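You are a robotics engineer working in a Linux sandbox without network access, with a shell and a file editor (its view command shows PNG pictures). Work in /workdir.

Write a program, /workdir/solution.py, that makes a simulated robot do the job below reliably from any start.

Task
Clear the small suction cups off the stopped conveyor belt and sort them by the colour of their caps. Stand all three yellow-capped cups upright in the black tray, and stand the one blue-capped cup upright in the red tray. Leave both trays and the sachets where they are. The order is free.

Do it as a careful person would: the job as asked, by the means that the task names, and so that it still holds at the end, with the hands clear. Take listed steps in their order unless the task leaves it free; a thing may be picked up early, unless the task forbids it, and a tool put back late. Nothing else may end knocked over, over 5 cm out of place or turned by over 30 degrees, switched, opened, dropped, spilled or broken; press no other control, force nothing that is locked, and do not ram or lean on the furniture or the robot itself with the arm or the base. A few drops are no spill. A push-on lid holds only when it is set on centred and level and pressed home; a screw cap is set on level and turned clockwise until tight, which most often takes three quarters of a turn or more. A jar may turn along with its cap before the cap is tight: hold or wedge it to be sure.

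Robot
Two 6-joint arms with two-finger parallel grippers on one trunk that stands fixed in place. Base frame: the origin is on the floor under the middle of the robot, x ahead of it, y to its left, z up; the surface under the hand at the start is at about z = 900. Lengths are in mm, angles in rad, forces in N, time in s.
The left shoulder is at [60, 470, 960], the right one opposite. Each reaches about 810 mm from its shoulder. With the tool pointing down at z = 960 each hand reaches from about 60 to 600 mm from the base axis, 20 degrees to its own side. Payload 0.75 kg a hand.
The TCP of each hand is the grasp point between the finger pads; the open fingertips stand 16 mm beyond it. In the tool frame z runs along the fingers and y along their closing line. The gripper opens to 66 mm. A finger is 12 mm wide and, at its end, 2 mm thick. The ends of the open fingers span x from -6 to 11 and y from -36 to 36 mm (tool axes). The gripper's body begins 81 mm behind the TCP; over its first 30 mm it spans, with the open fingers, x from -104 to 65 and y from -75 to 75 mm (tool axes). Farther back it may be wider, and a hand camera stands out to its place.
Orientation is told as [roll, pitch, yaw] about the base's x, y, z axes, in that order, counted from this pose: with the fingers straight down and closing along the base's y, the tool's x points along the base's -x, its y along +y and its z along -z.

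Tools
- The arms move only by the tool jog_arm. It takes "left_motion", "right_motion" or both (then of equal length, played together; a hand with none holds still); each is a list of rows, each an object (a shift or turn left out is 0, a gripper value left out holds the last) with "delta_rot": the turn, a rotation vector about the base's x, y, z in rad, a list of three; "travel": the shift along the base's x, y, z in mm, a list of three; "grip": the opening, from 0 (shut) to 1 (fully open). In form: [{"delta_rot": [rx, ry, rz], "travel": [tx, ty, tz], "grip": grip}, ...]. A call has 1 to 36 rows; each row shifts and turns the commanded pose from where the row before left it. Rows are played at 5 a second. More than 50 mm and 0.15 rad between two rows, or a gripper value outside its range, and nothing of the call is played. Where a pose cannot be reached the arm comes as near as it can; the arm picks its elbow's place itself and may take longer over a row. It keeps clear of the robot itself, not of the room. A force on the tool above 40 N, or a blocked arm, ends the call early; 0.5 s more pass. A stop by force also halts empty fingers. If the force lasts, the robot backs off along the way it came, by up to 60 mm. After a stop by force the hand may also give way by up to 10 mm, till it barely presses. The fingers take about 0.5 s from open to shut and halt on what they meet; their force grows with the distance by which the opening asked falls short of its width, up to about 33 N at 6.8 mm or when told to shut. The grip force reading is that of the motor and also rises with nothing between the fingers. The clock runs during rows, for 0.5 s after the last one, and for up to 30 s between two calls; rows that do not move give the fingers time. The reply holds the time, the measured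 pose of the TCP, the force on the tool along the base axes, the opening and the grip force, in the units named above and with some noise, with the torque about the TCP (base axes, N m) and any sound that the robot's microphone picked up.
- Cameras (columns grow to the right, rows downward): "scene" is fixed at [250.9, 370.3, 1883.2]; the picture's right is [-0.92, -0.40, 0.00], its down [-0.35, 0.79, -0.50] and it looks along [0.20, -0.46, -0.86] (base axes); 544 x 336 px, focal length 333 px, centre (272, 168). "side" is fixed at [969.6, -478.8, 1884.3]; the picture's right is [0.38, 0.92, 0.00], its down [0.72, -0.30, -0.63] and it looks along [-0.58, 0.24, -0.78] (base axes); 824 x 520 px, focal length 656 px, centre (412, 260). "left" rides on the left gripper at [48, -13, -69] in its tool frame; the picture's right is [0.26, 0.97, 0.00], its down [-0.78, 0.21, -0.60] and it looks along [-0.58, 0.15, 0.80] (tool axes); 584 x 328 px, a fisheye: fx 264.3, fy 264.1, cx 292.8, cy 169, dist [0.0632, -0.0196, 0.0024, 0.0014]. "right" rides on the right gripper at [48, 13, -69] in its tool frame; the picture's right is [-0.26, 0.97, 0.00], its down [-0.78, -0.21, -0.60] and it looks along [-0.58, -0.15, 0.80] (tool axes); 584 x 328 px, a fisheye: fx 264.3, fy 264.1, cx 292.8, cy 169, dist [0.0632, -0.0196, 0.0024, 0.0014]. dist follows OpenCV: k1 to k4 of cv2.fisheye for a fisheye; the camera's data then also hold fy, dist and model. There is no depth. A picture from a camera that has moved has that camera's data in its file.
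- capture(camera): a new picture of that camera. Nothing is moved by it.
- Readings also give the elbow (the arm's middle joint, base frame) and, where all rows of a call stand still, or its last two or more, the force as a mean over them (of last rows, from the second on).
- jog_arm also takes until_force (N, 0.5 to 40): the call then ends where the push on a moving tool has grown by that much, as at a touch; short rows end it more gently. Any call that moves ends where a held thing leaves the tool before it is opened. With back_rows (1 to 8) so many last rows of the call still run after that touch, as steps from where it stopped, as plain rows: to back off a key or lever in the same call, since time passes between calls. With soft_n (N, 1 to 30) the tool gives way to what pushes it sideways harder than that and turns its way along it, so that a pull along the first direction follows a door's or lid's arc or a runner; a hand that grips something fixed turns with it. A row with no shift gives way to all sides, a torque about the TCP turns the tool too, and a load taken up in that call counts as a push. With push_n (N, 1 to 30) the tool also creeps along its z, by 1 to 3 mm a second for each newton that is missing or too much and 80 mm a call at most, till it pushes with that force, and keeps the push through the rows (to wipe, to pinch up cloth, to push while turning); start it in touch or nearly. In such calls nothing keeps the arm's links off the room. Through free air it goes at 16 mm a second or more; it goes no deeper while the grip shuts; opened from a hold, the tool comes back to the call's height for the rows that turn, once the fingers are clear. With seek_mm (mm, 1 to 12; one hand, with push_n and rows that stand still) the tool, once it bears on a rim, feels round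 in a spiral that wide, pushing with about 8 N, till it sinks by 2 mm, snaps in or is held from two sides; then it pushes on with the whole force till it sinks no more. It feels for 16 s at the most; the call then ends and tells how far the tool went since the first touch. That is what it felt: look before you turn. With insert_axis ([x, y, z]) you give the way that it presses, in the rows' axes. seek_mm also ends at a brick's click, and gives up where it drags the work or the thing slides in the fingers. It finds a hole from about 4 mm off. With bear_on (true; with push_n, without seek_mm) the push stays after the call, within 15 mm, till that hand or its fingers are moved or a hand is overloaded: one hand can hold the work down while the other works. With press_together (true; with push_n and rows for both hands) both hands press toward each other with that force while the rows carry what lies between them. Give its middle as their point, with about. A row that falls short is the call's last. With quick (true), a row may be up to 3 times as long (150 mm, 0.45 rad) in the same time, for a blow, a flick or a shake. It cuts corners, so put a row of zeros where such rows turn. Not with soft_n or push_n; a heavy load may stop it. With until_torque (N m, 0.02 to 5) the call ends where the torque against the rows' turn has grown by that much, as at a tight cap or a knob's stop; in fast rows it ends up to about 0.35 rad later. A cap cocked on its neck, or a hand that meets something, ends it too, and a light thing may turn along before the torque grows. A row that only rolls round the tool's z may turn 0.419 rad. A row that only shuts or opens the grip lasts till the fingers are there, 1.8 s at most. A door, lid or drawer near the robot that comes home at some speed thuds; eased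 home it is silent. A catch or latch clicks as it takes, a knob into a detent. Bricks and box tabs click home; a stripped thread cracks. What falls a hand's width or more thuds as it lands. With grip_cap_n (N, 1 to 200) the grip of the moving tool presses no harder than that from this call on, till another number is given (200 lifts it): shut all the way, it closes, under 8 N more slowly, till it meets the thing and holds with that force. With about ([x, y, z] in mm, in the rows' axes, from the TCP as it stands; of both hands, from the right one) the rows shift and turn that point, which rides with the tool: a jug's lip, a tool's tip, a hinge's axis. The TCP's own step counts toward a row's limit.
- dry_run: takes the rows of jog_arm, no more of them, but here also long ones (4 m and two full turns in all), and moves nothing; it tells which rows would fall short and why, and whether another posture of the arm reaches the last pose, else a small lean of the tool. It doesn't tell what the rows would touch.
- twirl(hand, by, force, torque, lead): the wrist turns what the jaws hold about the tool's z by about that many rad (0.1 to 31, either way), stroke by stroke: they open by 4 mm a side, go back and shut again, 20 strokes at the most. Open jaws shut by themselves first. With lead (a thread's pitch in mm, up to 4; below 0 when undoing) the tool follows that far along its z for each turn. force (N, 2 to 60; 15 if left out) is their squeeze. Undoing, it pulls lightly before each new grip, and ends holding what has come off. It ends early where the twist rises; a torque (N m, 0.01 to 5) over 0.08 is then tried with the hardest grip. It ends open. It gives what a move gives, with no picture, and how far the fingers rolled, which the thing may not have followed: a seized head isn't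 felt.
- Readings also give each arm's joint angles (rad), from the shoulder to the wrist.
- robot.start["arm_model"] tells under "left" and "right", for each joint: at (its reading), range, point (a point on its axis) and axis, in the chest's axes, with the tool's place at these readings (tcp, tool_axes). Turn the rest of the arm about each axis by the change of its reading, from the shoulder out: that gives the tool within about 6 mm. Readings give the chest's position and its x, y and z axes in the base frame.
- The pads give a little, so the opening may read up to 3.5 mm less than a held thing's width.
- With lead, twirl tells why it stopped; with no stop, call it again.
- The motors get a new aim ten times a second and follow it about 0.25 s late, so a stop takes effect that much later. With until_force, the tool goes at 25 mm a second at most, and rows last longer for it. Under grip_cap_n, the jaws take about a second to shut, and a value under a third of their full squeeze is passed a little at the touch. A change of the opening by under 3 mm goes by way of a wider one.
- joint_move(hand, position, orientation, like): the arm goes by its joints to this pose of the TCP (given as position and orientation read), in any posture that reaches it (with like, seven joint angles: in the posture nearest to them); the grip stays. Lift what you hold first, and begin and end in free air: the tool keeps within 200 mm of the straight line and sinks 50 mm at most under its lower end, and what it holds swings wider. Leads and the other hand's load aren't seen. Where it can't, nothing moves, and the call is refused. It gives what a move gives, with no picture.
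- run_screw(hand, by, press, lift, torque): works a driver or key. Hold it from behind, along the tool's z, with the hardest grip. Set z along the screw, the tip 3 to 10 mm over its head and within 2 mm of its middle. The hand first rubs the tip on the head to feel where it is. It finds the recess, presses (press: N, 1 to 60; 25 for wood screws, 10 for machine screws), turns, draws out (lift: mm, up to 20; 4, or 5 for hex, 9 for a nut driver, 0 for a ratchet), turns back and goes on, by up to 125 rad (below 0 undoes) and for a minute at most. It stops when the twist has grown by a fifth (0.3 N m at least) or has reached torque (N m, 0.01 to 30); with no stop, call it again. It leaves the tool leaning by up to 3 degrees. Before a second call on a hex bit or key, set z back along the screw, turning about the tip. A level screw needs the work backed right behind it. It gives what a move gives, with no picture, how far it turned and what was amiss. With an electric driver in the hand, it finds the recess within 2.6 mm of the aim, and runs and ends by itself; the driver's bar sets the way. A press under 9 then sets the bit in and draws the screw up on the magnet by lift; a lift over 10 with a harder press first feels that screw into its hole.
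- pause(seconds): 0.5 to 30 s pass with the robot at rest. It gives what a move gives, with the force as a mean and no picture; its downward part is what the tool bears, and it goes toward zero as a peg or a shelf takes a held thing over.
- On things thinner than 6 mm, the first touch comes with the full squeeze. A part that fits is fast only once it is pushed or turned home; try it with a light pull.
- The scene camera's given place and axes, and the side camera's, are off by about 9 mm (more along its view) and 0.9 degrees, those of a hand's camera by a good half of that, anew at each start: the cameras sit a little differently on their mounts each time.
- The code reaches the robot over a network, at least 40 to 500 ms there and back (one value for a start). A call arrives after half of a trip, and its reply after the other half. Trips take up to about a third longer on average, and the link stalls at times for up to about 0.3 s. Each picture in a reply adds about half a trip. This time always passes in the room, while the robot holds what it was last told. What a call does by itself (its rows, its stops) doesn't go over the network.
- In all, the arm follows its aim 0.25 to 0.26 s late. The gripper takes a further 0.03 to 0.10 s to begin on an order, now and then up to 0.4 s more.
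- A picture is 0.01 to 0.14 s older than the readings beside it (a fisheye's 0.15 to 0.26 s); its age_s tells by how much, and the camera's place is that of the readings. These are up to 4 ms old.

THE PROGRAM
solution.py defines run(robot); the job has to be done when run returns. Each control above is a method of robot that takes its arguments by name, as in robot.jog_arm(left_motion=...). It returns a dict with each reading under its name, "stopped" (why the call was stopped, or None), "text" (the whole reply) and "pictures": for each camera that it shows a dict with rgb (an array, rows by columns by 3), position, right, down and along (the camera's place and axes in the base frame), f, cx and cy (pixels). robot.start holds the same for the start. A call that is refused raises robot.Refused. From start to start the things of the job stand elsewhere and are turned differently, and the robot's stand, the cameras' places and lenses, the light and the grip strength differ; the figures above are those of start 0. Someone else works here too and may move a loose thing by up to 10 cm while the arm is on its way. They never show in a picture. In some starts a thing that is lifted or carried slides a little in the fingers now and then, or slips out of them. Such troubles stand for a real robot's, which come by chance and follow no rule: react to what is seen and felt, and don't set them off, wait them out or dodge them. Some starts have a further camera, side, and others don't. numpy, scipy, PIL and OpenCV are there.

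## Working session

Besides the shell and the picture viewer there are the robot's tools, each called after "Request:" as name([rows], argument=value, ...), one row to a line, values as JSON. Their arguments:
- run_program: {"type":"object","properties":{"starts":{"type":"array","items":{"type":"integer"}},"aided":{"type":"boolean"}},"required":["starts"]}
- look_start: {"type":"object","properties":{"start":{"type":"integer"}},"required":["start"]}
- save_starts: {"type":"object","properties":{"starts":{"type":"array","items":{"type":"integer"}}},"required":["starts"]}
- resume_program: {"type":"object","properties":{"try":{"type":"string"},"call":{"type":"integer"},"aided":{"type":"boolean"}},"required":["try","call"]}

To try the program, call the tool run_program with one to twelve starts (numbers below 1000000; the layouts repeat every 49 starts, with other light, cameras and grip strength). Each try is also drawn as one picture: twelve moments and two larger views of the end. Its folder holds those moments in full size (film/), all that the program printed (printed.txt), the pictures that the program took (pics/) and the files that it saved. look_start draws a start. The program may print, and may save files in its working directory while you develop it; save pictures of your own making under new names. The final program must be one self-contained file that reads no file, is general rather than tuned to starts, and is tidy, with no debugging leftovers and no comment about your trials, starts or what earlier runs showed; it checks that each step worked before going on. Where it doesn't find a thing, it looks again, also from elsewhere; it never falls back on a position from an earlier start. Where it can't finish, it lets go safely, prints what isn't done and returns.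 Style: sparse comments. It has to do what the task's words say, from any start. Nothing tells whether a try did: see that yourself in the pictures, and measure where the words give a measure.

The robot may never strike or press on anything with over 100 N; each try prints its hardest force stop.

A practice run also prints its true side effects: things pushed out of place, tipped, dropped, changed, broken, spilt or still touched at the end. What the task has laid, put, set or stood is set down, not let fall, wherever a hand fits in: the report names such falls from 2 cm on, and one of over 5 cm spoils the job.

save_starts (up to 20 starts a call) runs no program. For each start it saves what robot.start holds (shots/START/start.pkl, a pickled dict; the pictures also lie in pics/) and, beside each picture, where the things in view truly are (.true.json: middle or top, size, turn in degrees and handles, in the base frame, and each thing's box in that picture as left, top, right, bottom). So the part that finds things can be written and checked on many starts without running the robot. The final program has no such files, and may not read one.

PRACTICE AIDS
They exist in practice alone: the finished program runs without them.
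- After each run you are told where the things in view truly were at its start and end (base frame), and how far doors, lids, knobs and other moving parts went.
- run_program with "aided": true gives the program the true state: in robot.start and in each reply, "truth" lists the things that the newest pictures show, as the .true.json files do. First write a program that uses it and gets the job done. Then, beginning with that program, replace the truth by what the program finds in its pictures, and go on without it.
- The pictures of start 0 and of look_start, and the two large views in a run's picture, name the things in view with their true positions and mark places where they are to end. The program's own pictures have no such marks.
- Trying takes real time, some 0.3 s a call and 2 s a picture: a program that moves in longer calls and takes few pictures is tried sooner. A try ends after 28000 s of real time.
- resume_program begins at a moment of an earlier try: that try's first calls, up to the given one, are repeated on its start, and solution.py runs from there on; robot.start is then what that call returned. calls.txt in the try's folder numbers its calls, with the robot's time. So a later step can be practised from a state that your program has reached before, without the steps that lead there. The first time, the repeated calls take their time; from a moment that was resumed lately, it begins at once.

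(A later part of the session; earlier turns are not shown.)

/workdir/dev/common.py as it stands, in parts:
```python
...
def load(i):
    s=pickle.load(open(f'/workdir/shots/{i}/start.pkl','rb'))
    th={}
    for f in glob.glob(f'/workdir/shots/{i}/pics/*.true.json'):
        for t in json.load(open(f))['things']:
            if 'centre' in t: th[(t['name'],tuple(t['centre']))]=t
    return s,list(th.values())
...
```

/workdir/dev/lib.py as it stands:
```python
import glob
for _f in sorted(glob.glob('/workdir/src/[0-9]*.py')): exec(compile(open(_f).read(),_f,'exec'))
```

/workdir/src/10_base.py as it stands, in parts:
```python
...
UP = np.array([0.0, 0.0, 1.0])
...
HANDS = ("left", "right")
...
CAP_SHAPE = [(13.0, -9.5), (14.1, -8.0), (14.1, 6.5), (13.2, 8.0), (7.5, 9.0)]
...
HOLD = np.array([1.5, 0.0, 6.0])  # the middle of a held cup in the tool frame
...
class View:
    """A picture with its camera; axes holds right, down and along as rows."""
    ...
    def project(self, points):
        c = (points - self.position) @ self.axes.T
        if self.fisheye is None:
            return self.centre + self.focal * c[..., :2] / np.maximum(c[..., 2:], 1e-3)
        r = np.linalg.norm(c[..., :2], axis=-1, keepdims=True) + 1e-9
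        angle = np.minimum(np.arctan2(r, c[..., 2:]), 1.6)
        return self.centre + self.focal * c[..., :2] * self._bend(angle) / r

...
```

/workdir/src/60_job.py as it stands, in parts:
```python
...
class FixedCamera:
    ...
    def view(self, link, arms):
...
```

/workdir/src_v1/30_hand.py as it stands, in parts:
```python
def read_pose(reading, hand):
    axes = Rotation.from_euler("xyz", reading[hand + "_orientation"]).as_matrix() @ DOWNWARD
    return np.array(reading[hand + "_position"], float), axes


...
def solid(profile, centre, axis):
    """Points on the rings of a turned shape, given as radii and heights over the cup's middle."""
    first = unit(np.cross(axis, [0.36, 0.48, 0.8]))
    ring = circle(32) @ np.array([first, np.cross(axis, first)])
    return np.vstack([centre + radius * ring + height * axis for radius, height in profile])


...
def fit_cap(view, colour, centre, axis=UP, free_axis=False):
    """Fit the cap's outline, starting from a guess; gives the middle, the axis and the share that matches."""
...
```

Request:
run_program(starts=[205,225], aided=true)

```text
start 205: the program ran to its end; ended at 260 s after 183 calls; force stops 0; side effects: none; picture: runs/011_start205/film.png
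truly, at the start (base frame, mm): yellow-capped suction cup middle [575.0, -120.0, 921.0], turned 39.0 degrees; black parts tray top [500.0, -250.0, 904.0], turned 90.0 degrees; yellow-capped suction cup middle [531.0, -47.0, 921.0], turned 90.0 degrees; yellow-capped suction cup middle [641.0, 5.0, 921.0], turned -82.0 degrees; blue-capped suction cup middle [472.0, 80.0, 921.0], turned -36.0 degrees; red hold tray top [500.0, 210.0, 904.0], turned 90.0 degrees; black parts tray middle [500.0, -250.0, 914.0], turned 90.0 degrees; red hold tray middle [500.0, 210.0, 914.0], turned 90.0 degrees; weed killer sachet middle [420.0, 320.0, 903.0], turned -172.0 degrees
truly, at the end (base frame, mm): yellow-capped suction cup middle [497.0, -246.0, 925.0], turned -14.0 degrees; black parts tray top [500.0, -250.0, 904.0], turned 90.0 degrees; yellow-capped suction cup middle [553.0, -247.0, 925.0], turned 72.0 degrees; yellow-capped suction cup middle [451.0, -252.0, 925.0], turned -154.0 degrees; blue-capped suction cup middle [498.0, 206.0, 925.0], turned -22.0 degrees; red hold tray top [500.0, 210.0, 904.0], turned 90.0 degrees; weed killer sachet middle [420.0, 320.0, 903.0], turned -172.0 degrees; black parts tray middle [500.0, -250.0, 914.0], turned 90.0 degrees; weed killer sachet middle [435.0, 520.0, 903.0], turned 166.0 degrees; red hold tray middle [500.0, 210.0, 914.0], turned 90.0 degrees
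truly, parts that move: belt direction switch turns from 0 (shut) to 60 (open) degrees: 0 at the start, 0 to 0 on the way, 0 at the end; check scale tare button slides from 0 (shut) to 2 (open) mm: -0 at the start, -0 to -0 on the way, -0 at the end
Done: 3 of 3 yellow-capped cups seen standing in the black tray.
Done: 1 of 1 blue-capped cups seen standing in the red tray.

start 225: the program ran to its end; ended at 207 s after 196 calls; force stops 0; side effects: none; picture: runs/011_start225/film.png
truly, at the start (base frame, mm): yellow-capped suction cup middle [534.0, -110.0, 921.0], turned 80.0 degrees; black parts tray top [508.0, -267.0, 904.0], turned 178.0 degrees; yellow-capped suction cup middle [474.0, -2.0, 921.0], turned 138.0 degrees; yellow-capped suction cup middle [659.0, 45.0, 921.0], turned 6.0 degrees; blue-capped suction cup middle [510.0, 60.0, 921.0], turned 10.0 degrees; red hold tray top [588.0, 172.0, 905.0], turned 94.0 degrees; black parts tray middle [508.0, -267.0, 914.0], turned 178.0 degrees; weed killer sachet middle [420.0, 320.0, 903.0], turned -172.0 degrees; red hold tray middle [588.0, 172.0, 915.0], turned 94.0 degrees
truly, at the end (base frame, mm): yellow-capped suction cup middle [506.0, -264.0, 925.0], turned 51.0 degrees; black parts tray top [508.0, -267.0, 904.0], turned 178.0 degrees; yellow-capped suction cup middle [506.0, -211.0, 925.0], turned 120.0 degrees; yellow-capped suction cup middle [503.0, -316.0, 925.0], turned -19.0 degrees; blue-capped suction cup middle [584.0, 172.0, 926.0], turned 40.0 degrees; red hold tray top [588.0, 171.0, 905.0], turned 94.0 degrees; weed killer sachet middle [420.0, 320.0, 903.0], turned -172.0 degrees; black parts tray middle [508.0, -267.0, 914.0], turned 178.0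 degrees; weed killer sachet middle [435.0, 520.0, 903.0], turned 166.0 degrees
truly, parts that move: belt direction switch turns from 0 (shut) to 60 (open) degrees: 0 at the start, 0 to 0 on the way, 0 at the end; check scale tare button slides from 0 (shut) to 2 (open) mm: -0 at the start, -0 to -0 on the way, -0 at the end; belt speed switch turns from 0 (shut) to 60 (open) degrees: 0 at the start, 0 to 0 on the way, 0 at the end
Trying again: the yellow cup is not where it was.
Done: 3 of 3 yellow-capped cups seen standing in the black tray.
Done: 1 of 1 blue-capped cups seen standing in the red tray.
```

```bash
cd /workdir; python3 -W ignore dev/ev.py 011 | cut -c1-200; grep -v '^  \|^side\|^scene\|^follow\|^close\|^mount' runs/011_start225/notes.txt | cut -c1-210 | head -70
```

```text
== 011_start205 184 calls; plans ['yr21', 'bl18', 'yr7', 'yl3', 'yr16']
   slide call 14 t 25.9 yellow [ 3. -0.  4.] tilt 3 z 974.0
== 011_start225 197 calls; plans ['yr20', 'bl8', 'yr7', 'yl-6', 'yl-6', 'yr18']
   ! Trying again: the yellow cup is not where it was.
   slide call 50 t 57.0 blue-c [1. 1. 3.] tilt 2 z 971.0
   slide call 58 t 65.2 blue-c [ 1. -2. -3.] tilt 7 z 937.0
   heldtilt call 64 8
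   slide call 135 t 146.0 yellow [-1.  3.  0.] tilt 2 z 1008.0
   slide call 137 t 148.8 yellow [-0.  0.  5.] tilt 1 z 1015.0
   slide call 178 t 191.2 yellow [-3.  1. -2.] tilt 2 z 945.0
survey 3.7 [('yellow', ([ 539. , -116.3]), False), ('yellow', ([480.4,  -7.3]), False), ('yellow', ([665.2,  37.7]), False), ('blue', ([517.5,  55.2]), False)] [('black', ([ 509., -272.])), ('red', ([593., 166.
PLAN yellow [480.4  -7.3] right 20 25.0 None
hover [('yellow', ([669.,  51., 924.])), ('yellow', ([474.1,   3.6, 928.2])), ('yellow', ([ 531.3, -105.1,  923.8])), ('blue', ([511.5,  64.6, 930.3]))] [-6.3 10.9]
held [1.4 0.2 2.8] [0.65, 0.63, 0.65] 27.3
to [ 502.3 -210.8] 19.12302042338198
to [ 502.3 -210.8] 19.12302042338198
held [1.3 0.1 3.3] [0.65, 0.65, 0.65] 27.3
contact -1.5 [4.2 4.3 3.5 3.8 4.7 2.7 0.3 0.5] [3.0, 3.3, 15.2]
held [ 1.2 -0.   3.1] [0.58, 0.58, 0.57] 27.0
stood [ 504.  -209.9  929.4] [0.1 0.5 1.1] 0.87
survey 43.8 [('yellow', ([ 530.4, -109.1]), False), ('yellow', ([ 500.2, -209.9]), True), ('yellow', ([656.6,  44.9]), False), ('blue', ([508.9,  62.4]), False)] [('black', ([ 499.4, -264.8])), ('red', ([584.4,
PLAN blue [508.9  62.4] left 8 20.0 None
hover [('yellow', ([527.6, -94.4, 933.6])), ('yellow', ([661.1,  43.6, 904.3])), ('blue', ([504.2,  61.6, 921.4]))] [-4.7 -0.7]
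held [ 1.1 -0.1  3.2] [0.68, 0.7, 0.68] 26.7
to [586.8 177.1] 16.97109117269487
to [586.8 177.1] 16.97109117269487
held [1.1 0.2 3.8] [0.57, 0.6, 0.43] 26.7
contact 0.5 [ 1.9  3.1  2.1  1.5 -0.  -0. ] [23.3, -11.2, 8.7]
held [0.6 0.5 4.5] [0.48, 0.48, 0.4] 26.7
stood [585.1 172.7 919.8] [-0.8 -4.9 -7.6] 0.77
survey 78.4 [('yellow', ([ 532.8, -105.2]), False), ('yellow', ([ 502.7, -206. ]), True), ('yellow', ([659. ,  48.8]), False), ('blue', ([585.5, 178. ]), True)] [('black', ([ 501.8, -260.9])), ('red', ([586.8, 
PLAN yellow [ 532.8 -105.2] right 7 15.0 None
hover [('yellow', ([ 536.1, -104.8,  925.7]))] [3.3 0.5]
held [0.9 0.1 3.1] [0.73, 0.72, 0.73] 26.7
to [ 502.4 -264.4] 17.883787974135522
to [ 502.4 -264.4] 17.883787974135522
held [1.2 0.1 2.5] [0.7, 0.7, 0.7] 26.7
contact -0.1 [ 1.4  4.   4.1  3.9  4.9  3.   0.6 -0.   0.2] [7.5, 1.2, 22.4]
held [1.2 0.2 2.3] [0.73, 0.73, 0.73] 26.7
stood [ 506.5 -262.8  928.6] [ 1.6  0.8 -0.4] 0.9
survey 117.1 [('yellow', ([ 503.5, -209.6]), True), ('yellow', ([ 503.4, -262.9]), True), ('yellow', ([659.6,  45.3]), False), ('blue', ([586.1, 174.5]), True)] [('black', ([ 503.4, -264.4])), ('red', ([587.4, 
PLAN yellow [659.6  45.3] left -6 55.0 [495.4 -58.5]
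hover [('yellow', ([676.3,  63.5, 907.7])), ('blue', ([591.4, 192.8, 912.5]))] None
Trying again: the yellow cup is not where it was.
survey 130.6 [('yellow', ([ 503.4, -262.9]), True), ('yellow', ([ 503.5, -209.6]), True), ('yellow', ([659.6,  45.3]), False), ('blue', ([586.1, 174.5]), True)] [('black', ([ 503.4, -264.4])), ('red', ([587.4, 
PLAN yellow [659.6  45.3] left -6 55.0 [495.4 -58.5]
hover [('yellow', ([675.9,  64. , 905.5])), ('blue', ([591.5, 193.4, 910.8]))] [16.3 18.8]
held [0.2 1.1 1. ] [0.63, 0.63, 0.0] 27.0
to [500.1 -66.4] 7.80721314551524
to [500.1 -66.4] 7.80721314551524
held [ 1.5  0.4 -2.2] [0.63, 0.62, 0.0] 27.0
contact 1.7 [6.  2.1 3.2 0.2 0.2 0.4] [3.7, -3.4, 10.3]
held [ 1.5  0.5 -2.6] [0.62, 0.65, 0.0] 27.0
stood [498.2 -66.7 915.2] [-2.7  0.4 -1.3] 0.95
survey 168.9 [('yellow', ([499.5, -63.6]), False), ('yellow', ([ 512.4, -195.6]), True), ('yellow', ([ 512.3, -248.9]), True), ('blue', ([595.4, 187.9]), True)] [('black', ([ 512.4, -250.4])), ('red', ([596.4, 
PLAN yellow [499.5 -63.6] right 18 25.0 None
hover [('yellow', ([491.9, -74.6, 927.1]))] [ -7.6 -11. ]
held [1.  0.1 1.4] [0.67, 0.68, 0.17] 26.7
to [ 501.4 -319.4] 16.969050489713187
to [ 501.4 -319.4] 16.969050489713187
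held [1.2 0.2 1.7] [0.62, 0.62, 0.23] 26.7
contact -2.0 [3.9 4.6 4.  3.5 3.5 3.  0.9 0.1 0.1] [9.2, -1.8, 22.7]
held [1.1 0.1 2. ] [0.53, 0.53, 0.53] 26.7
stood [ 505.3 -316.9  928.9] [1.3 1.2 1.5] 0.85
survey 205.3 [('yellow', ([ 499.9, -316.4]), True), ('yellow', ([ 503.5, -264. ]), True), ('yellow', ([ 503.3, -210.5]), True), ('blue', ([586.4, 172.8]), True)] [('black', ([ 503.3, -265.5])), ('red', ([587.3,
Done: 3 of 3 yellow-capped cups seen standing in the black tray.
Done: 1 of 1 blue-capped cups seen standing in the red tray.
```

Request:
run_program(starts=[218,230,243,206,208,209,210,211,212,213,214,215], aided=true)

```text
start 218: the program ran to its end; ended at 220 s after 200 calls; force stops 0; side effects: none; picture: runs/012_start218/film.png
truly, at the start (base frame, mm): yellow-capped suction cup middle [579.0, -84.0, 921.0], turned 60.0 degrees; black parts tray top [570.0, -266.0, 904.0], turned -10.0 degrees; yellow-capped suction cup middle [525.0, 5.0, 921.0], turned 102.0 degrees; yellow-capped suction cup middle [636.0, 63.0, 921.0], turned -103.0 degrees; blue-capped suction cup middle [526.0, 68.0, 921.0], turned -83.0 degrees; red hold tray top [606.0, 218.0, 904.0], turned 4.0 degrees; black parts tray middle [570.0, -266.0, 914.0], turned -10.0 degrees; weed killer sachet middle [420.0, 320.0, 903.0], turned -172.0 degrees; red hold tray middle [606.0, 218.0, 914.0], turned 4.0 degrees
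truly, at the end (base frame, mm): yellow-capped suction cup middle [572.0, -286.0, 925.0], turned 13.0 degrees; black parts tray top [570.0, -266.0, 904.0], turned -10.0 degrees; yellow-capped suction cup middle [580.0, -215.0, 925.0], turned 82.0 degrees; yellow-capped suction cup middle [539.0, -320.0, 925.0], turned -156.0 degrees; blue-capped suction cup middle [606.0, 225.0, 925.0], turned -42.0 degrees; red hold tray top [606.0, 218.0, 904.0], turned 4.0 degrees; weed killer sachet middle [420.0, 320.0, 903.0], turned -172.0 degrees; weed killer sachet middle [435.0, 520.0, 903.0], turned 166.0 degrees; black parts tray middle [570.0, -266.0, 914.0], turned -10.0 degrees
truly, parts that move: belt direction switch turns from 0 (shut) to 60 (open) degrees: 0 at the start, 0 to 0 on the way, 0 at the end; check scale tare button slides from 0 (shut) to 2 (open) mm: -0 at the start, -0 to -0 on the way, -0 at the end; count reset button slides from 0 (shut) to 4 (open) mm: -0 at the start, -0 to -0 on the way, -0 at the end
Trying again: the blue cup has moved.
Done: 3 of 3 yellow-capped cups seen standing in the black tray.
Done: 1 of 1 blue-capped cups seen standing in the red tray.

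start 230: the program ran to its end; ended at 330 s after 224 calls; force stops 0; side effects: none; picture: runs/012_start230/film.png
truly, at the start (base frame, mm): yellow-capped suction cup middle [654.0, -61.0, 921.0], turned 176.0 degrees; black parts tray top [601.0, -226.0, 904.0], turned 169.0 degrees; yellow-capped suction cup middle [515.0, -25.0, 921.0], turned -149.0 degrees; yellow-capped suction cup middle [685.0, 84.0, 921.0], turned 79.0 degrees; blue-capped suction cup middle [527.0, 122.0, 921.0], turned -108.0 degrees; red hold tray top [550.0, 260.0, 904.0], turned 90.0 degrees; red hold tray middle [550.0, 260.0, 914.0], turned 90.0 degrees; weed killer sachet middle [470.0, 370.0, 903.0], turned -172.0 degrees; black parts tray middle [601.0, -226.0, 914.0], turned 169.0 degrees
truly, at the end (base frame, mm): yellow-capped suction cup middle [601.0, -275.0, 925.0], turned -139.0 degrees; black parts tray top [601.0, -226.0, 904.0], turned 169.0 degrees; yellow-capped suction cup middle [618.0, -168.0, 925.0], turned -135.0 degrees; yellow-capped suction cup middle [604.0, -222.0, 925.0], turned 59.0 degrees; blue-capped suction cup middle [548.0, 256.0, 925.0], turned -96.0 degrees; red hold tray top [550.0, 260.0, 904.0], turned 90.0 degrees; weed killer sachet middle [470.0, 370.0, 903.0], turned -172.0 degrees; red hold tray middle [550.0, 260.0, 914.0], turned 90.0 degrees; weed killer sachet middle [485.0, 570.0, 903.0], turned 166.0 degrees
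truly, parts that move: belt direction switch turns from 0 (shut) to 60 (open) degrees: 0 at the start, 0 to 0 on the way, 0 at the end; belt speed switch turns from 0 (shut) to 60 (open) degrees: 0 at the start, 0 to 0 on the way, 0 at the end; main switch turns from 0 (shut) to 90 (open) degrees: 90 at the start, 90 to 90 on the way, 90 at the end; count reset button slides from 0 (shut) to 4 (open) mm: -0 at the start, -0 to -0 on the way, -0 at the end; emergency stop slides from 0 (shut) to 8 (open) mm: 0 at the start, 0 to 0 on the way, 0 at the end
Trying again: the blue cup was not seen standing where it was set.
Done: 3 of 3 yellow-capped cups seen standing in the black tray.
Done: 1 of 1 blue-capped cups seen standing in the red tray.

start 243: the program ran to its end; ended at 247 s after 183 calls; force stops 0; side effects: none; picture: runs/012_start243/film.png
truly, at the start (base frame, mm): yellow-capped suction cup middle [574.0, -74.0, 921.0], turned 25.0 degrees; black parts tray top [500.0, -200.0, 904.0], turned 90.0 degrees; yellow-capped suction cup middle [499.0, 39.0, 921.0], turned 14.0 degrees; yellow-capped suction cup middle [628.0, 138.0, 921.0], turned -2.0 degrees; blue-capped suction cup middle [544.0, 133.0, 921.0], turned 147.0 degrees; red hold tray top [500.0, 260.0, 904.0], turned 90.0 degrees; conveyor belt middle [505.0, -856.0, 871.0], slid to 0.0 (shut 0.0, open 4.0); red hold tray middle [500.0, 260.0, 914.0], turned 90.0 degrees; weed killer sachet middle [420.0, 370.0, 903.0], turned -172.0 degrees; black parts tray middle [500.0, -200.0, 914.0], turned 90.0 degrees
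truly, at the end (base frame, mm): yellow-capped suction cup middle [456.0, -202.0, 925.0], turned -53.0 degrees; black parts tray top [500.0, -200.0, 904.0], turned 90.0 degrees; yellow-capped suction cup middle [553.0, -199.0, 925.0], turned -5.0 degrees; yellow-capped suction cup middle [499.0, -203.0, 925.0], turned -26.0 degrees; blue-capped suction cup middle [499.0, 257.0, 925.0], turned -179.0 degrees; red hold tray top [500.0, 260.0, 904.0], turned 90.0 degrees; weed killer sachet middle [420.0, 370.0, 903.0], turned -172.0 degrees; red hold tray middle [500.0, 260.0, 914.0], turned 90.0 degrees; black parts tray middle [500.0, -200.0, 914.0], turned 90.0 degrees; weed killer sachet middle [435.0, 570.0, 903.0], turned 166.0 degrees
truly, parts that move: conveyor belt slides from 0 (shut) to 4 (open) mm: 0 at the start, 0 to 0 on the way, 0 at the end; belt direction switch turns from 0 (shut) to 60 (open) degrees: 0 at the start, 0 to 0 on the way, 0 at the end; belt speed switch turns from 0 (shut) to 60 (open) degrees: 0 at the start, 0 to 0 on the way, 0 at the end; check scale tare button slides from 0 (shut) to 2 (open) mm: -0 at the start, -0 to -0 on the way, -0 at the end
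Done: 3 of 3 yellow-capped cups seen standing in the black tray.
Done: 1 of 1 blue-capped cups seen standing in the red tray.

start 206: the program ran to its end; ended at 313 s after 262 calls; force stops 0; side effects: none; picture: runs/012_start206/film.png
truly, at the start (base frame, mm): yellow-capped suction cup middle [570.0, -23.0, 921.0], turned -3.0 degrees; black parts tray top [500.0, -150.0, 904.0], turned 90.0 degrees; yellow-capped suction cup middle [514.0, 48.0, 921.0], turned -134.0 degrees; yellow-capped suction cup middle [622.0, 129.0, 921.0], turned -100.0 degrees; blue-capped suction cup middle [495.0, 165.0, 921.0], turned 19.0 degrees; red hold tray top [573.0, 382.0, 904.0], turned 178.0 degrees; conveyor belt middle [505.0, -806.0, 871.0], slid to 0.0 (shut 0.0, open 4.0); weed killer sachet middle [420.0, 420.0, 903.0], turned -172.0 degrees; red hold tray middle [573.0, 382.0, 914.0], turned 178.0 degrees; weed killer sachet middle [467.0, -1074.0, 903.0], turned -9.0 degrees; black parts tray middle [500.0, -150.0, 914.0], turned 90.0 degrees
truly, at the end (base frame, mm): yellow-capped suction cup middle [442.0, -152.0, 925.0], turned -24.0 degrees; black parts tray top [500.0, -150.0, 904.0], turned 90.0 degrees; yellow-capped suction cup middle [555.0, -157.0, 925.0], turned -163.0 degrees; yellow-capped suction cup middle [500.0, -155.0, 925.0], turned -132.0 degrees; blue-capped suction cup middle [572.0, 388.0, 925.0], turned 50.0 degrees; red hold tray top [573.0, 382.0, 904.0], turned 178.0 degrees; weed killer sachet middle [420.0, 420.0, 903.0], turned -172.0 degrees; black parts tray middle [500.0, -150.0, 914.0], turned 90.0 degrees; red hold tray middle [573.0, 382.0, 914.0], turned 178.0 degrees; weed killer sachet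 middle [435.0, 620.0, 903.0], turned 166.0 degrees
truly, parts that move: conveyor belt slides from 0 (shut) to 4 (open) mm: 0 at the start, 0 to 0 on the way, 0 at the end; belt direction switch turns from 0 (shut) to 60 (open) degrees: 0 at the start, 0 to 0 on the way, 0 at the end; belt speed switch turns from 0 (shut) to 60 (open) degrees: 0 at the start, 0 to 0 on the way, 0 at the end
Trying again: the yellow cup has moved.
Done: 3 of 3 yellow-capped cups seen standing in the black tray.
Done: 1 of 1 blue-capped cups seen standing in the red tray.

start 208: the program ran to its end; ended at 192 s after 176 calls; force stops 0; side effects: none; picture: runs/012_start208/film.png
truly, at the start (base frame, mm): yellow-capped suction cup middle [554.0, -75.0, 921.0], turned -158.0 degrees; black parts tray top [483.0, -220.0, 904.0], turned -96.0 degrees; yellow-capped suction cup middle [527.0, 51.0, 921.0], turned -19.0 degrees; yellow-capped suction cup middle [656.0, 96.0, 921.0], turned -134.0 degrees; blue-capped suction cup middle [529.0, 114.0, 921.0], turned -33.0 degrees; red hold tray top [500.0, 260.0, 904.0], turned 90.0 degrees; black parts tray middle [483.0, -220.0, 914.0], turned -96.0 degrees; red hold tray middle [500.0, 260.0, 914.0], turned 90.0 degrees; weed killer sachet middle [420.0, 370.0, 903.0], turned -172.0 degrees
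truly, at the end (base frame, mm): yellow-capped suction cup middle [463.0, -218.0, 925.0], turned 149.0 degrees; black parts tray top [483.0, -220.0, 904.0], turned -96.0 degrees; yellow-capped suction cup middle [534.0, -226.0, 925.0], turned -61.0 degrees; yellow-capped suction cup middle [427.0, -196.0, 925.0], turned 141.0 degrees; blue-capped suction cup middle [497.0, 258.0, 925.0], turned -66.0 degrees; red hold tray top [500.0, 260.0, 904.0], turned 90.0 degrees; weed killer sachet middle [420.0, 370.0, 903.0], turned -172.0 degrees; black parts tray middle [483.0, -220.0, 914.0], turned -96.0 degrees; red hold tray middle [500.0, 260.0, 914.0], turned 90.0 degrees; weed killer sachet middle [435.0, 570.0, 903.0], turned 166.0 degrees
truly, parts that move: belt direction switch turns from 0 (shut) to 60 (open) degrees: 0 at the start, 0 to 0 on the way, 0 at the end; belt speed switch turns from 0 (shut) to 60 (open) degrees: 0 at the start, 0 to 0 on the way, 0 at the end
Done: 3 of 3 yellow-capped cups seen standing in the black tray.
Done: 1 of 1 blue-capped cups seen standing in the red tray.

start 209: the program ran to its end; ended at 160 s after 150 calls; force stops 0; side effects: none; picture: runs/012_start209/film.png
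truly, at the start (base frame, mm): yellow-capped suction cup middle [550.0, -50.0, 921.0], turned 0.0 degrees; black parts tray top [541.0, -230.0, 904.0], turned -39.0 degrees; yellow-capped suction cup middle [474.0, -14.0, 921.0], turned 178.0 degrees; yellow-capped suction cup middle [567.0, 30.0, 921.0], turned 44.0 degrees; blue-capped suction cup middle [501.0, 60.0, 921.0], turned 93.0 degrees; red hold tray top [606.0, 300.0, 904.0], turned -3.0 degrees; black parts tray middle [541.0, -230.0, 914.0], turned -39.0 degrees; weed killer sachet middle [420.0, 370.0, 903.0], turned -172.0 degrees; red hold tray middle [606.0, 300.0, 914.0], turned -3.0 degrees
truly, at the end (base frame, mm): yellow-capped suction cup middle [532.0, -250.0, 925.0], turned -59.0 degrees; black parts tray top [542.0, -230.0, 904.0], turned -39.0 degrees; yellow-capped suction cup middle [574.0, -191.0, 925.0], turned 158.0 degrees; yellow-capped suction cup middle [488.0, -261.0, 925.0], turned 26.0 degrees; blue-capped suction cup middle [607.0, 304.0, 925.0], turned 118.0 degrees; red hold tray top [606.0, 300.0, 904.0], turned -3.0 degrees; weed killer sachet middle [420.0, 370.0, 903.0], turned -172.0 degrees; black parts tray middle [542.0, -230.0, 914.0], turned -39.0 degrees; weed killer sachet middle [435.0, 570.0, 903.0], turned 166.0 degrees; red hold tray middle [606.0, 300.0, 914.0], turned -3.0 degrees
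truly, parts that move: belt direction switch turns from 0 (shut) to 60 (open) degrees: 0 at the start, 0 to 0 on the way, 0 at the end; belt speed switch turns from 0 (shut) to 60 (open) degrees: 0 at the start, 0 to 0 on the way, 0 at the end; check scale tare button slides from 0 (shut) to 2 (open) mm: -0 at the start, -0 to -0 on the way, -0 at the end
Done: 3 of 3 yellow-capped cups seen standing in the black tray.
Done: 1 of 1 blue-capped cups seen standing in the red tray.

start 210: the program ran to its end; ended at 262 s after 220 calls; force stops 0; side effects: none; picture: runs/012_start210/film.png
truly, at the start (base frame, mm): yellow-capped suction cup middle [583.0, 36.0, 921.0], turned 23.0 degrees; black parts tray top [526.0, -108.0, 904.0], turned -99.0 degrees; yellow-capped suction cup middle [488.0, 95.0, 921.0], turned 28.0 degrees; yellow-capped suction cup middle [621.0, 227.0, 921.0], turned 113.0 degrees; blue-capped suction cup middle [550.0, 137.0, 921.0], turned 36.0 degrees; red hold tray top [500.0, 360.0, 904.0], turned 90.0 degrees; red hold tray middle [500.0, 360.0, 914.0], turned 90.0 degrees; black parts tray middle [526.0, -108.0, 914.0], turned -99.0 degrees; weed killer sachet middle [420.0, 470.0, 903.0], turned -172.0 degrees
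truly, at the end (base frame, mm): yellow-capped suction cup middle [470.0, -106.0, 925.0], turned -44.0 degrees; black parts tray top [527.0, -108.0, 904.0], turned -99.0 degrees; yellow-capped suction cup middle [582.0, -120.0, 925.0], turned -6.0 degrees; yellow-capped suction cup middle [530.0, -115.0, 925.0], turned 73.0 degrees; blue-capped suction cup middle [500.0, 359.0, 925.0], turned 85.0 degrees; red hold tray top [500.0, 360.0, 904.0], turned 90.0 degrees; weed killer sachet middle [420.0, 470.0, 903.0], turned -172.0 degrees; red hold tray middle [500.0, 360.0, 914.0], turned 90.0 degrees; black parts tray middle [527.0, -108.0, 914.0], turned -99.0 degrees
truly, parts that move: belt direction switch turns from 0 (shut) to 60 (open) degrees: 0 at the start, 0 to 0 on the way, 0 at the end; belt speed switch turns from 0 (shut) to 60 (open) degrees: 0 at the start, 0 to 0 on the way, 0 at the end; emergency stop slides from 0 (shut) to 8 (open) mm: 0 at the start, 0 to 0 on the way, 0 at the end
Done: 3 of 3 yellow-capped cups seen standing in the black tray.
Done: 1 of 1 blue-capped cups seen standing in the red tray.

start 211: the program ran to its end; ended at 245 s after 186 calls; force stops 0; side effects: none; picture: runs/012_start211/film.png
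truly, at the start (base frame, mm): yellow-capped suction cup middle [530.0, -131.0, 921.0], turned 106.0 degrees; black parts tray top [500.0, -250.0, 904.0], turned 90.0 degrees; yellow-capped suction cup middle [491.0, -39.0, 921.0], turned -125.0 degrees; yellow-capped suction cup middle [588.0, 71.0, 921.0], turned -166.0 degrees; blue-capped suction cup middle [504.0, 88.0, 921.0], turned 121.0 degrees; red hold tray top [500.0, 210.0, 904.0], turned 90.0 degrees; black parts tray middle [500.0, -250.0, 914.0], turned 90.0 degrees; red hold tray middle [500.0, 210.0, 914.0], turned 90.0 degrees; weed killer sachet middle [420.0, 320.0, 903.0], turned -172.0 degrees
truly, at the end (base frame, mm): yellow-capped suction cup middle [499.0, -253.0, 925.0], turned 52.0 degrees; black parts tray top [500.0, -250.0, 904.0], turned 90.0 degrees; yellow-capped suction cup middle [553.0, -254.0, 925.0], turned -145.0 degrees; yellow-capped suction cup middle [446.0, -255.0, 925.0], turned 157.0 degrees; blue-capped suction cup middle [492.0, 226.0, 925.0], turned 133.0 degrees; red hold tray top [500.0, 210.0, 904.0], turned 90.0 degrees; weed killer sachet middle [420.0, 320.0, 903.0], turned -172.0 degrees; black parts tray middle [500.0, -250.0, 914.0], turned 90.0 degrees; weed killer sachet middle [435.0, 520.0, 903.0], turned 166.0 degrees; red hold tray middle [500.0, 210.0, 914.0], turned 90.0 degrees
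truly, parts that move: belt direction switch turns from 0 (shut) to 60 (open) degrees: 0 at the start, 0 to 0 on the way, 0 at the end; check scale tare button slides from 0 (shut) to 2 (open) mm: -0 at the start, -0 to -0 on the way, -0 at the end
Done: 3 of 3 yellow-capped cups seen standing in the black tray.
Done: 1 of 1 blue-capped cups seen standing in the red tray.

start 212: the program ran to its end; ended at 219 s after 180 calls; force stops 0; side effects: none; picture: runs/012_start212/film.png
truly, at the start (base frame, mm): yellow-capped suction cup middle [553.0, -83.0, 921.0], turned -167.0 degrees; black parts tray top [489.0, -275.0, 904.0], turned -19.0 degrees; yellow-capped suction cup middle [482.0, -64.0, 921.0], turned -145.0 degrees; yellow-capped suction cup middle [582.0, 83.0, 921.0], turned -81.0 degrees; blue-capped suction cup middle [522.0, 22.0, 921.0], turned -131.0 degrees; red hold tray top [500.0, 210.0, 904.0], turned 90.0 degrees; black parts tray middle [489.0, -275.0, 914.0], turned -19.0 degrees; red hold tray middle [500.0, 210.0, 914.0], turned 90.0 degrees; weed killer sachet middle [420.0, 320.0, 903.0], turned -172.0 degrees
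truly, at the end (base frame, mm): yellow-capped suction cup middle [488.0, -276.0, 925.0], turned 172.0 degrees; black parts tray top [490.0, -275.0, 904.0], turned -19.0 degrees; yellow-capped suction cup middle [506.0, -227.0, 925.0], turned -159.0 degrees; yellow-capped suction cup middle [469.0, -329.0, 925.0], turned -52.0 degrees; blue-capped suction cup middle [502.0, 213.0, 925.0], turned -159.0 degrees; red hold tray top [500.0, 210.0, 904.0], turned 90.0 degrees; weed killer sachet middle [420.0, 320.0, 903.0], turned -172.0 degrees; black parts tray middle [490.0, -275.0, 914.0], turned -19.0 degrees; weed killer sachet middle [435.0, 520.0, 903.0], turned 166.0 degrees; red hold tray middle [500.0, 210.0, 914.0], turned 90.0 degrees
truly, parts that move: belt direction switch turns from 0 (shut) to 60 (open) degrees: 0 at the start, 0 to 0 on the way, 0 at the end
Done: 3 of 3 yellow-capped cups seen standing in the black tray.
Done: 1 of 1 blue-capped cups seen standing in the red tray.

start 213: the program ran to its end; ended at 239 s after 183 calls; force stops 0; side effects: none; picture: runs/012_start213/film.png
truly, at the start (base frame, mm): yellow-capped suction cup middle [550.0, -50.0, 921.0], turned 0.0 degrees; black parts tray top [495.0, -228.0, 904.0], turned 139.0 degrees; yellow-capped suction cup middle [473.0, -24.0, 921.0], turned -172.0 degrees; yellow-capped suction cup middle [566.0, 132.0, 921.0], turned 137.0 degrees; blue-capped suction cup middle [535.0, 41.0, 921.0], turned 150.0 degrees; red hold tray top [600.0, 307.0, 905.0], turned -23.0 degrees; black parts tray middle [495.0, -228.0, 914.0], turned 139.0 degrees; weed killer sachet middle [420.0, 370.0, 903.0], turned -172.0 degrees; red hold tray middle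 [600.0, 307.0, 915.0], turned -23.0 degrees
truly, at the end (base frame, mm): yellow-capped suction cup middle [498.0, -227.0, 925.0], turned -41.0 degrees; black parts tray top [495.0, -228.0, 904.0], turned 139.0 degrees; yellow-capped suction cup middle [528.0, -185.0, 925.0], turned -173.0 degrees; yellow-capped suction cup middle [460.0, -266.0, 925.0], turned 114.0 degrees; blue-capped suction cup middle [606.0, 314.0, 927.0], turned 176.0 degrees; red hold tray top [600.0, 307.0, 905.0], turned -23.0 degrees; weed killer sachet middle [420.0, 370.0, 903.0], turned -172.0 degrees; black parts tray middle [495.0, -228.0, 914.0], turned 139.0 degrees; weed killer sachet middle [435.0, 570.0, 903.0], turned 166.0 degrees; red hold tray middle [600.0, 307.0, 915.0], turned -23.0 degrees
truly, parts that move: belt direction switch turns from 0 (shut) to 60 (open) degrees: 0 at the start, 0 to 0 on the way, 0 at the end
Done: 3 of 3 yellow-capped cups seen standing in the black tray.
Done: 1 of 1 blue-capped cups seen standing in the red tray.

start 214: the program ran to its end; ended at 250 s after 178 calls; force stops 0; side effects: none; picture: runs/012_start214/film.png
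truly, at the start (base frame, mm): yellow-capped suction cup middle [539.0, 24.0, 921.0], turned 140.0 degrees; black parts tray top [482.0, -154.0, 904.0], turned 180.0 degrees; yellow-capped suction cup middle [470.0, 60.0, 921.0], turned 0.0 degrees; yellow-capped suction cup middle [613.0, 168.0, 921.0], turned -178.0 degrees; blue-capped suction cup middle [497.0, 140.0, 921.0], turned 155.0 degrees; red hold tray top [500.0, 310.0, 904.0], turned 90.0 degrees; black parts tray middle [482.0, -154.0, 914.0], turned 180.0 degrees; red hold tray middle [500.0, 310.0, 914.0], turned 90.0 degrees; weed killer sachet middle [420.0, 420.0, 903.0], turned -172.0 degrees
truly, at the end (base frame, mm): yellow-capped suction cup middle [484.0, -170.0, 925.0], turned 135.0 degrees; black parts tray top [482.0, -154.0, 904.0], turned 180.0 degrees; yellow-capped suction cup middle [484.0, -100.0, 925.0], turned -13.0 degrees; yellow-capped suction cup middle [461.0, -205.0, 925.0], turned 123.0 degrees; blue-capped suction cup middle [500.0, 318.0, 925.0], turned 129.0 degrees; red hold tray top [500.0, 310.0, 904.0], turned 90.0 degrees; weed killer sachet middle [420.0, 420.0, 903.0], turned -172.0 degrees; red hold tray middle [500.0, 310.0, 914.0], turned 90.0 degrees; black parts tray middle [482.0, -154.0, 914.0], turned 180.0 degrees; weed killer sachet middle [435.0, 620.0, 903.0], turned 166.0 degrees
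truly, parts that move: belt direction switch turns from 0 (shut) to 60 (open) degrees: 0 at the start, 0 to 0 on the way, 0 at the end
Done: 3 of 3 yellow-capped cups seen standing in the black tray.
Done: 1 of 1 blue-capped cups seen standing in the red tray.

start 215: the program ran to its end; ended at 163 s after 145 calls; force stops 0; side effects: none; picture: runs/012_start215/film.png
truly, at the start (base frame, mm): yellow-capped suction cup middle [546.0, -123.0, 921.0], turned -170.0 degrees; black parts tray top [532.0, -307.0, 904.0], turned 179.0 degrees; yellow-capped suction cup middle [496.0, -61.0, 921.0], turned -58.0 degrees; yellow-capped suction cup middle [603.0, -36.0, 921.0], turned -90.0 degrees; blue-capped suction cup middle [522.0, -1.0, 921.0], turned -85.0 degrees; red hold tray top [500.0, 160.0, 904.0], turned 90.0 degrees; red hold tray middle [500.0, 160.0, 914.0], turned 90.0 degrees; weed killer sachet middle [420.0, 270.0, 903.0], turned -172.0 degrees; black parts tray middle [532.0, -307.0, 914.0], turned 179.0 degrees
truly, at the end (base frame, mm): yellow-capped suction cup middle [533.0, -327.0, 925.0], turned 136.0 degrees; black parts tray top [533.0, -307.0, 904.0], turned 179.0 degrees; yellow-capped suction cup middle [535.0, -255.0, 925.0], turned -68.0 degrees; yellow-capped suction cup middle [514.0, -359.0, 925.0], turned -116.0 degrees; blue-capped suction cup middle [491.0, 149.0, 925.0], turned -119.0 degrees; red hold tray top [500.0, 160.0, 904.0], turned 90.0 degrees; weed killer sachet middle [420.0, 270.0, 903.0], turned -172.0 degrees; weed killer sachet middle [435.0, 470.0, 903.0], turned 166.0 degrees; black parts tray middle [533.0, -307.0, 914.0], turned 179.0 degrees; red hold tray middle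 [500.0, 160.0, 914.0], turned 90.0 degrees
truly, parts that move: belt direction switch turns from 0 (shut) to 60 (open) degrees: 0 at the start, 0 to 0 on the way, 0 at the end; belt speed switch turns from 0 (shut) to 60 (open) degrees: 0 at the start, 0 to 0 on the way, 0 at the end
Done: 3 of 3 yellow-capped cups seen standing in the black tray.
Done: 1 of 1 blue-capped cups seen standing in the red tray.
```

```bash
cd /workdir; cp -r src src_v2; sed -i 's/> *3.2:/>5:/' dev/ev.py; python3 -W ignore dev/ev.py 012 | cut -c1-170; grep -h '^contact' runs/012*/notes.txt | awk '{print $2}' | sort -n | tr '\n' ' '
```

```text
== 012_start206 263 calls; plans ['bl21', 'yr18', 'yl18', 'yr21', 'yl17', 'yr21', 'yl9', 'yr19']
   ! Trying again: the yellow cup has moved.
   slide call 22 t 31.0 blue-c [4. 2. 5.] tilt 2 z 932.0
   moved call 39 t 52.5 yellow [514.  48. 921.] -> [531. 108. 921.] tilt 0 hand right 111 w 50.0
   moved call 41 t 53.9 yellow [531. 108. 921.] -> [540. 138. 921.] tilt 0 hand right 140 w 50.0
   slide call 211 t 258.9 yellow [-2. -4. -2.] tilt 2 z 935.0
   slide call 243 t 293.2 yellow [8. 1. 5.] tilt 3 z 1016.0
== 012_start208 177 calls; plans ['bl19', 'yr18', 'yr17', 'yl4', 'yr7']
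   slide call 95 t 104.5 yellow [ 1. -3.  4.] tilt 3 z 926.0
== 012_start209 151 calls; plans ['bl21', 'yr21', 'yr10', 'yr2']
   slide call 94 t 102.1 yellow [ 1. -4. 13.] tilt 6 z 1007.0
== 012_start210 221 calls; plans ['bl18', 'yr16', 'yl16', 'yr19', 'yl15', 'yr18']
   slide call 53 t 66.6 yellow [ 6. -2.  4.] tilt 2 z 1008.0
   slide call 127 t 155.9 yellow [ 4. -2.  2.] tilt 2 z 1013.0
   slide call 198 t 239.6 yellow [11. -2.  7.] tilt 5 z 1008.0
== 012_start211 187 calls; plans ['yr21', 'bl18', 'yr7', 'yl15', 'yr20']
== 012_start212 181 calls; plans ['yr21', 'yr21', 'bl19', 'yl9', 'yr19']
   slide call 15 t 23.5 yellow [ 2. -0.  5.] tilt 2 z 998.0
   slide call 58 t 74.7 yellow [ 3. -1.  7.] tilt 3 z 969.0
== 012_start213 184 calls; plans ['bl20', 'yr20', 'yr16', 'yl17', 'yr20']
== 012_start214 179 calls; plans ['yr19', 'bl18', 'yr5', 'yl5', 'yr7']
   slide call 153 t 218.1 yellow [ 4. -0.  9.] tilt 4 z 967.0
   slide call 166 t 235.9 yellow [ 3.  1. -4.] tilt 4 z 927.0
== 012_start215 146 calls; plans ['yr20', 'yr18', 'bl18', 'yr5']
   slide call 14 t 19.6 yellow [5. 0. 9.] tilt 3 z 970.0
   slide call 92 t 106.2 blue-c [ 0. -5.  0.] tilt 2 z 945.0
   slide call 129 t 147.8 yellow [ 3. -2.  3.] tilt 5 z 934.0
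== 012_start218 201 calls; plans ['yr19', 'bl16', 'bl20', 'yr15', 'yl2', 'yr8']
   ! Trying again: the blue cup has moved.
   moved call 44 t 54.3 blue-c [526.  68. 921.] -> [516.  30. 922.] tilt 0 hand left 87 w 49.9
   moved call 46 t 55.9 blue-c [516.  30. 922.] -> [513.  18. 921.] tilt 0 hand left 51 w 49.9
== 012_start230 225 calls; plans ['bl18', 'bl18', 'yr17', 'yl13', 'yr19', 'yr-4']
   ! Trying again: the blue cup was not seen standing where it was set.
   slide call 96 t 141.3 yellow [-4. -3. -2.] tilt 3 z 1028.0
   slide call 214 t 316.0 yellow [ 3. -4. -1.] tilt 0 z 925.0
== 012_start243 184 calls; plans ['yr19', 'bl15', 'yl15', 'yr20', 'yr3']
   slide call 160 t 220.4 yellow [-10.  -2.  -8.] tilt 9 z 1038.0
   heldtilt call 160 9
   heldtilt call 164 9
   heldtilt call 165 9
   heldtilt call 166 9
   heldtilt call 167 9
   heldtilt call 168 9
   heldtilt call 169 9
   heldtilt call 170 9
   heldtilt call 171 9
   heldtilt call 172 8
   moved call 176 t 238.3 yellow [ 456. -199.  927.] -> [ 456. -202.  925.] tilt 0 hand right 11 w 42.0
-9.8 -8.3 -3.1 -2.4 -2.2 -1.7 -1.7 -1.6 -1.4 -1.3 -1.0 -0.8 -0.8 -0.7 -0.7 -0.6 -0.5 -0.5 -0.4 -0.3 -0.3 -0.3 -0.1 -0.1 -0.1 -0.1 -0.1 -0.0 0.0 0.0 0.1 0.1 0.3 0.4 0.5 0.5 0.6 0.7 0.8 1.0 1.1 1.1 1.1 1.2 1.3 1.3 1.5 1.6 1.7 1.7 1.8 2.1 2.1 2.6 4.5 4.9 5.1 5.8 6.0 10.3 11.5 12.3 
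```

```bash
cd /workdir && grep -v '^side\|^scene\|^follow\|^mount' runs/012_start230/notes.txt | cut -c1-170 | awk '/Trying again/{exit} {print}' | tail -24; grep -h '^stood' runs/012*/notes.txt | awk '{print $NF}' | sort -n | tr '\n' ' '
```

```text
    left 31.0 by [-9.5  5.5 23.6] at [ 513.6  132.2 1010.6] w 26.7
held [ 0.4  0.  -1.8] [0.65, 0.65, 0.65] 26.7
to [543.1 259.5] 17.61133847998399
    left 34.2 by [ 29.1 128.4  -0.2] at [ 541.4  258.1 1017.2] w 26.7
to [543.1 259.5] 17.61133847998399
held [ 0.4  0.  -1.2] [0.45, 0.58, 0.45] 26.7
    left 39.9 by [  1.5   1.7 -57.3] at [540.8 261.1 973.6] w 26.7
    left 41.5 by [  2.1  -1.3 -29.7] at [543.7 260.9 954.2] w 26.7
    left 42.7 by [-0. -0. -4.] at [543.4 261.3 949.8] w 26.7
    left 43.8 by [-0. -0. -4.] at [543.1 261.6 946.6] w 26.7
    left 45.0 by [-0. -0. -4.] at [543.8 261.4 941.5] w 26.7
    left 46.1 by [-0. -0. -4.] at [543.1 261.7 939.4] w 26.7
    left 47.3 by [-0. -0. -4.] at [543.  261.6 935.5] w 26.7
    left 48.4 by [-0. -0. -4.] at [543.  261.6 931.1] w 26.7
    left 49.6 by [-0. -0. -4.] at [543.4 261.  929.5] w 26.7
    left 50.8 by [-0. -0. -4.] at [544.3 260.6 929.4] w 26.7
    left 51.9 by [-0. -0. -4.] at [545.3 259.9 929.3] w 26.7
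contact -0.6 [4.4 3.2 5.1 2.1 3.9 4.4 1.6 0.1 0.1] [3.3, 0.5, 18.1]
    left 53.1 by [0. 0. 9.] at [545.2 259.8 929.5] w 26.7
held [ 13.7  -3.3 -12.2] [0.35, 0.35, 0.45] 26.7
    left 55.9 by [0. 0. 0.] at [544.5 260.4 929.5] w 41.9
    left 57.5 by [ 0.  0. 25.] at [541.7 262.7 936.7] w 41.9
    left 59.4 by [-14.7  34.7  45.8] at [531.  294.1 976.7] w 41.9
stood [544.9 256.6 919.7] [  8.7 -17.2  -8.4] 0.8
0.7 0.72 0.72 0.72 0.73 0.75 0.75 0.77 0.77 0.77 0.78 0.78 0.8 0.8 0.82 0.82 0.82 0.83 0.83 0.83 0.85 0.85 0.85 0.85 0.85 0.85 0.85 0.85 0.85 0.85 0.87 0.87 0.87 0.87 0.87 0.87 0.87 0.87 0.87 0.87 0.88 0.88 0.88 0.88 0.88 0.88 0.88 0.88 0.88 0.88 0.88 0.88 0.88 0.9 0.9 0.9 0.9 0.9 0.9 0.9 0.9 0.9 
```

```bash
cd /workdir && cat > dev/hv.py <<'EOF'
"""collect hand-camera pictures from aided logs with truth"""
from lib import *
import pickle,glob,re,builtins
print=builtins.print
def hand_pics(prefix):
    for d in sorted(glob.glob(f'/workdir/runs/{prefix}*')):
        L=pickle.load(open(d+'/log.pkl','rb'))
        mounts={}
        for l in open((glob.glob(d+'/notes.txt')+[d+'/printed.txt'])[0]):
            m=re.match(r'mount (\w+) \[(.*)\]',l)
            if m: mounts[m[1]]=np.array(m[2].split(),float)
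        last=L[0][2]
        for k,(n,kw,r) in enumerate(L):
            if n=='jog_arm': last=r
            if n=='capture' and kw['camera'] in HANDS:
                h=kw['camera']; p=dict(r['pictures'][h]); p['rgb']=cv2.imdecode(p['rgb'],1)
                v=View(p); pos,ax=read_pose(last,h); v.position=pos+ax@mounts[h]
                cups=[t for t in r.get('truth',last.get('truth',[])) if 'cup' in t['name'] and 'centre' in t]
                yield dict(run=d.split('/')[-1],k=k,hand=h,view=v,pos=pos,axes=ax,width=last[h+'_width'],cups=cups,raw=p['rgb'])
def draw(img,view,middle,axis,col=(255,0,255),s=1):
    pts=view.project(solid(CAP_SHAPE,middle,axis))
    cv2.polylines(img,[np.int32(cv2.convexHull(np.float32((pts+0.5)*s)))],True,col,1)
EOF
cat > dev/h1.py <<'EOF'
from hv import *
import sys
tiles=[];n=0
for e in hand_pics(sys.argv[1]):
    if not 8<e['width']<38: continue
    c=min(e['cups'],key=lambda t:np.linalg.norm(np.array(t['centre'])-e['pos'])); col='yellow' if 'yellow' in c['name'] else 'blue'
    fits=[fit_cap(e['view'],col,e['pos']+e['axes']@HOLD-d*UP) for d in (0,9,18)]
    m,_,match=max(fits,key=lambda f:f[2]); n+=1
    spread=max(np.linalg.norm(f[0]-m) for f in fits if f[2]>match-0.15)
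    if match<0.5 or spread>4:
        img=e['raw'].copy()
        for f,cc in zip(fits,[(255,0,255),(0,255,0),(0,255,255)]): draw(img,e['view'],f[0],UP,cc)
        t=img[60:328,150:440].copy(); cv2.putText(t,f"{e['run'][-3:]} {e['k']} "+' '.join(f'{f[2]:.2f}' for f in fits),(2,12),0,.45,(255,255,255),1); tiles.append(t)
        print(e['run'],e['k'],col,[np.round((f[0]-e['pos'])@e['axes']-HOLD) for f in fits],np.round((np.array(c['centre'])-e['pos'])@e['axes']-HOLD))
print(n,len(tiles)); tiles=tiles[:20]
while len(tiles)%5: tiles.append(tiles[0]*0)
cv2.imwrite('m.png',np.vstack([np.hstack(tiles[i:i+5]) for i in range(0,len(tiles),5)])[...,::-1])
EOF
cd dev && python3 -W ignore h1.py 012
```

```text
012_start206 28 blue [array([3., 0., 6.]), array([3., 0., 6.]), array([3., 0., 6.])] [ 1. -1.  4.]
012_start208 20 blue [array([1., 0., 5.]), array([-0.,  1.,  7.]), array([ 2., -0.,  3.])] [ 1. -1.  4.]
012_start208 32 blue [array([ 1., -0.,  3.]), array([-8.,  6., 29.]), array([ 7.,  4., 21.])] [ 0. -1.  4.]
012_start209 34 blue [array([-3.,  0.,  5.]), array([12., -1., -1.]), array([12., -1., -0.])] [-2. -3. -3.]
012_start209 59 yellow [array([2., 0., 1.]), array([2., 0., 1.]), array([ 0., -1.,  6.])] [ 4. -8.  4.]
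012_start211 53 blue [array([ 1., -0., -0.]), array([ 1., -0., -0.]), array([-3.,  2.,  9.])] [-4. -1. -1.]
012_start211 57 blue [array([ 1., -0., -0.]), array([ 1., -0., -0.]), array([-3.,  3., 10.])] [-2. -1. -1.]
012_start211 73 blue [array([-0., -0.,  1.]), array([13., -3., -5.]), array([13., -3., -5.])] [-2. -1. -1.]
012_start212 102 blue [array([-1., -0.,  2.]), array([-7.,  5., 18.]), array([14., -4., -7.])] [-2.  0.  0.]
012_start213 30 blue [array([-2., -1.,  6.]), array([12., -1., -3.]), array([12., -1., -3.])] [-4. -2.  0.]
012_start214 67 blue [array([2., 0., 3.]), array([2., 0., 3.]), array([12., -0.,  6.])] [1. 0. 2.]
012_start215 102 blue [array([ 3., -0.,  3.]), array([ 3., -0.,  2.]), array([11.,  3., 15.])] [ 6. -3.  8.]
012_start218 80 blue [array([-0., -1.,  3.]), array([-0., -1.,  3.]), array([ 14.,  -3., -10.])] [-2. -3.  2.]
012_start230 24 blue [array([-5.,  5., 15.]), array([ 0., -0., -1.]), array([-4.,  4., 11.])] [-2. -0. -2.]
012_start230 37 blue [array([-0., -0., -0.]), array([-0.,  0., -0.]), array([ 14.,  -3., -13.])] [-1.  0. -2.]
012_start230 75 blue [array([1., 0., 0.]), array([13., -3., -7.]), array([13., -3., -7.])] [-0.  0. -2.]
012_start243 67 blue [array([ 2.,  0., -0.]), array([13., -3., -4.]), array([13., -3., -4.])] [-1. -2.  0.]
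186 17
```

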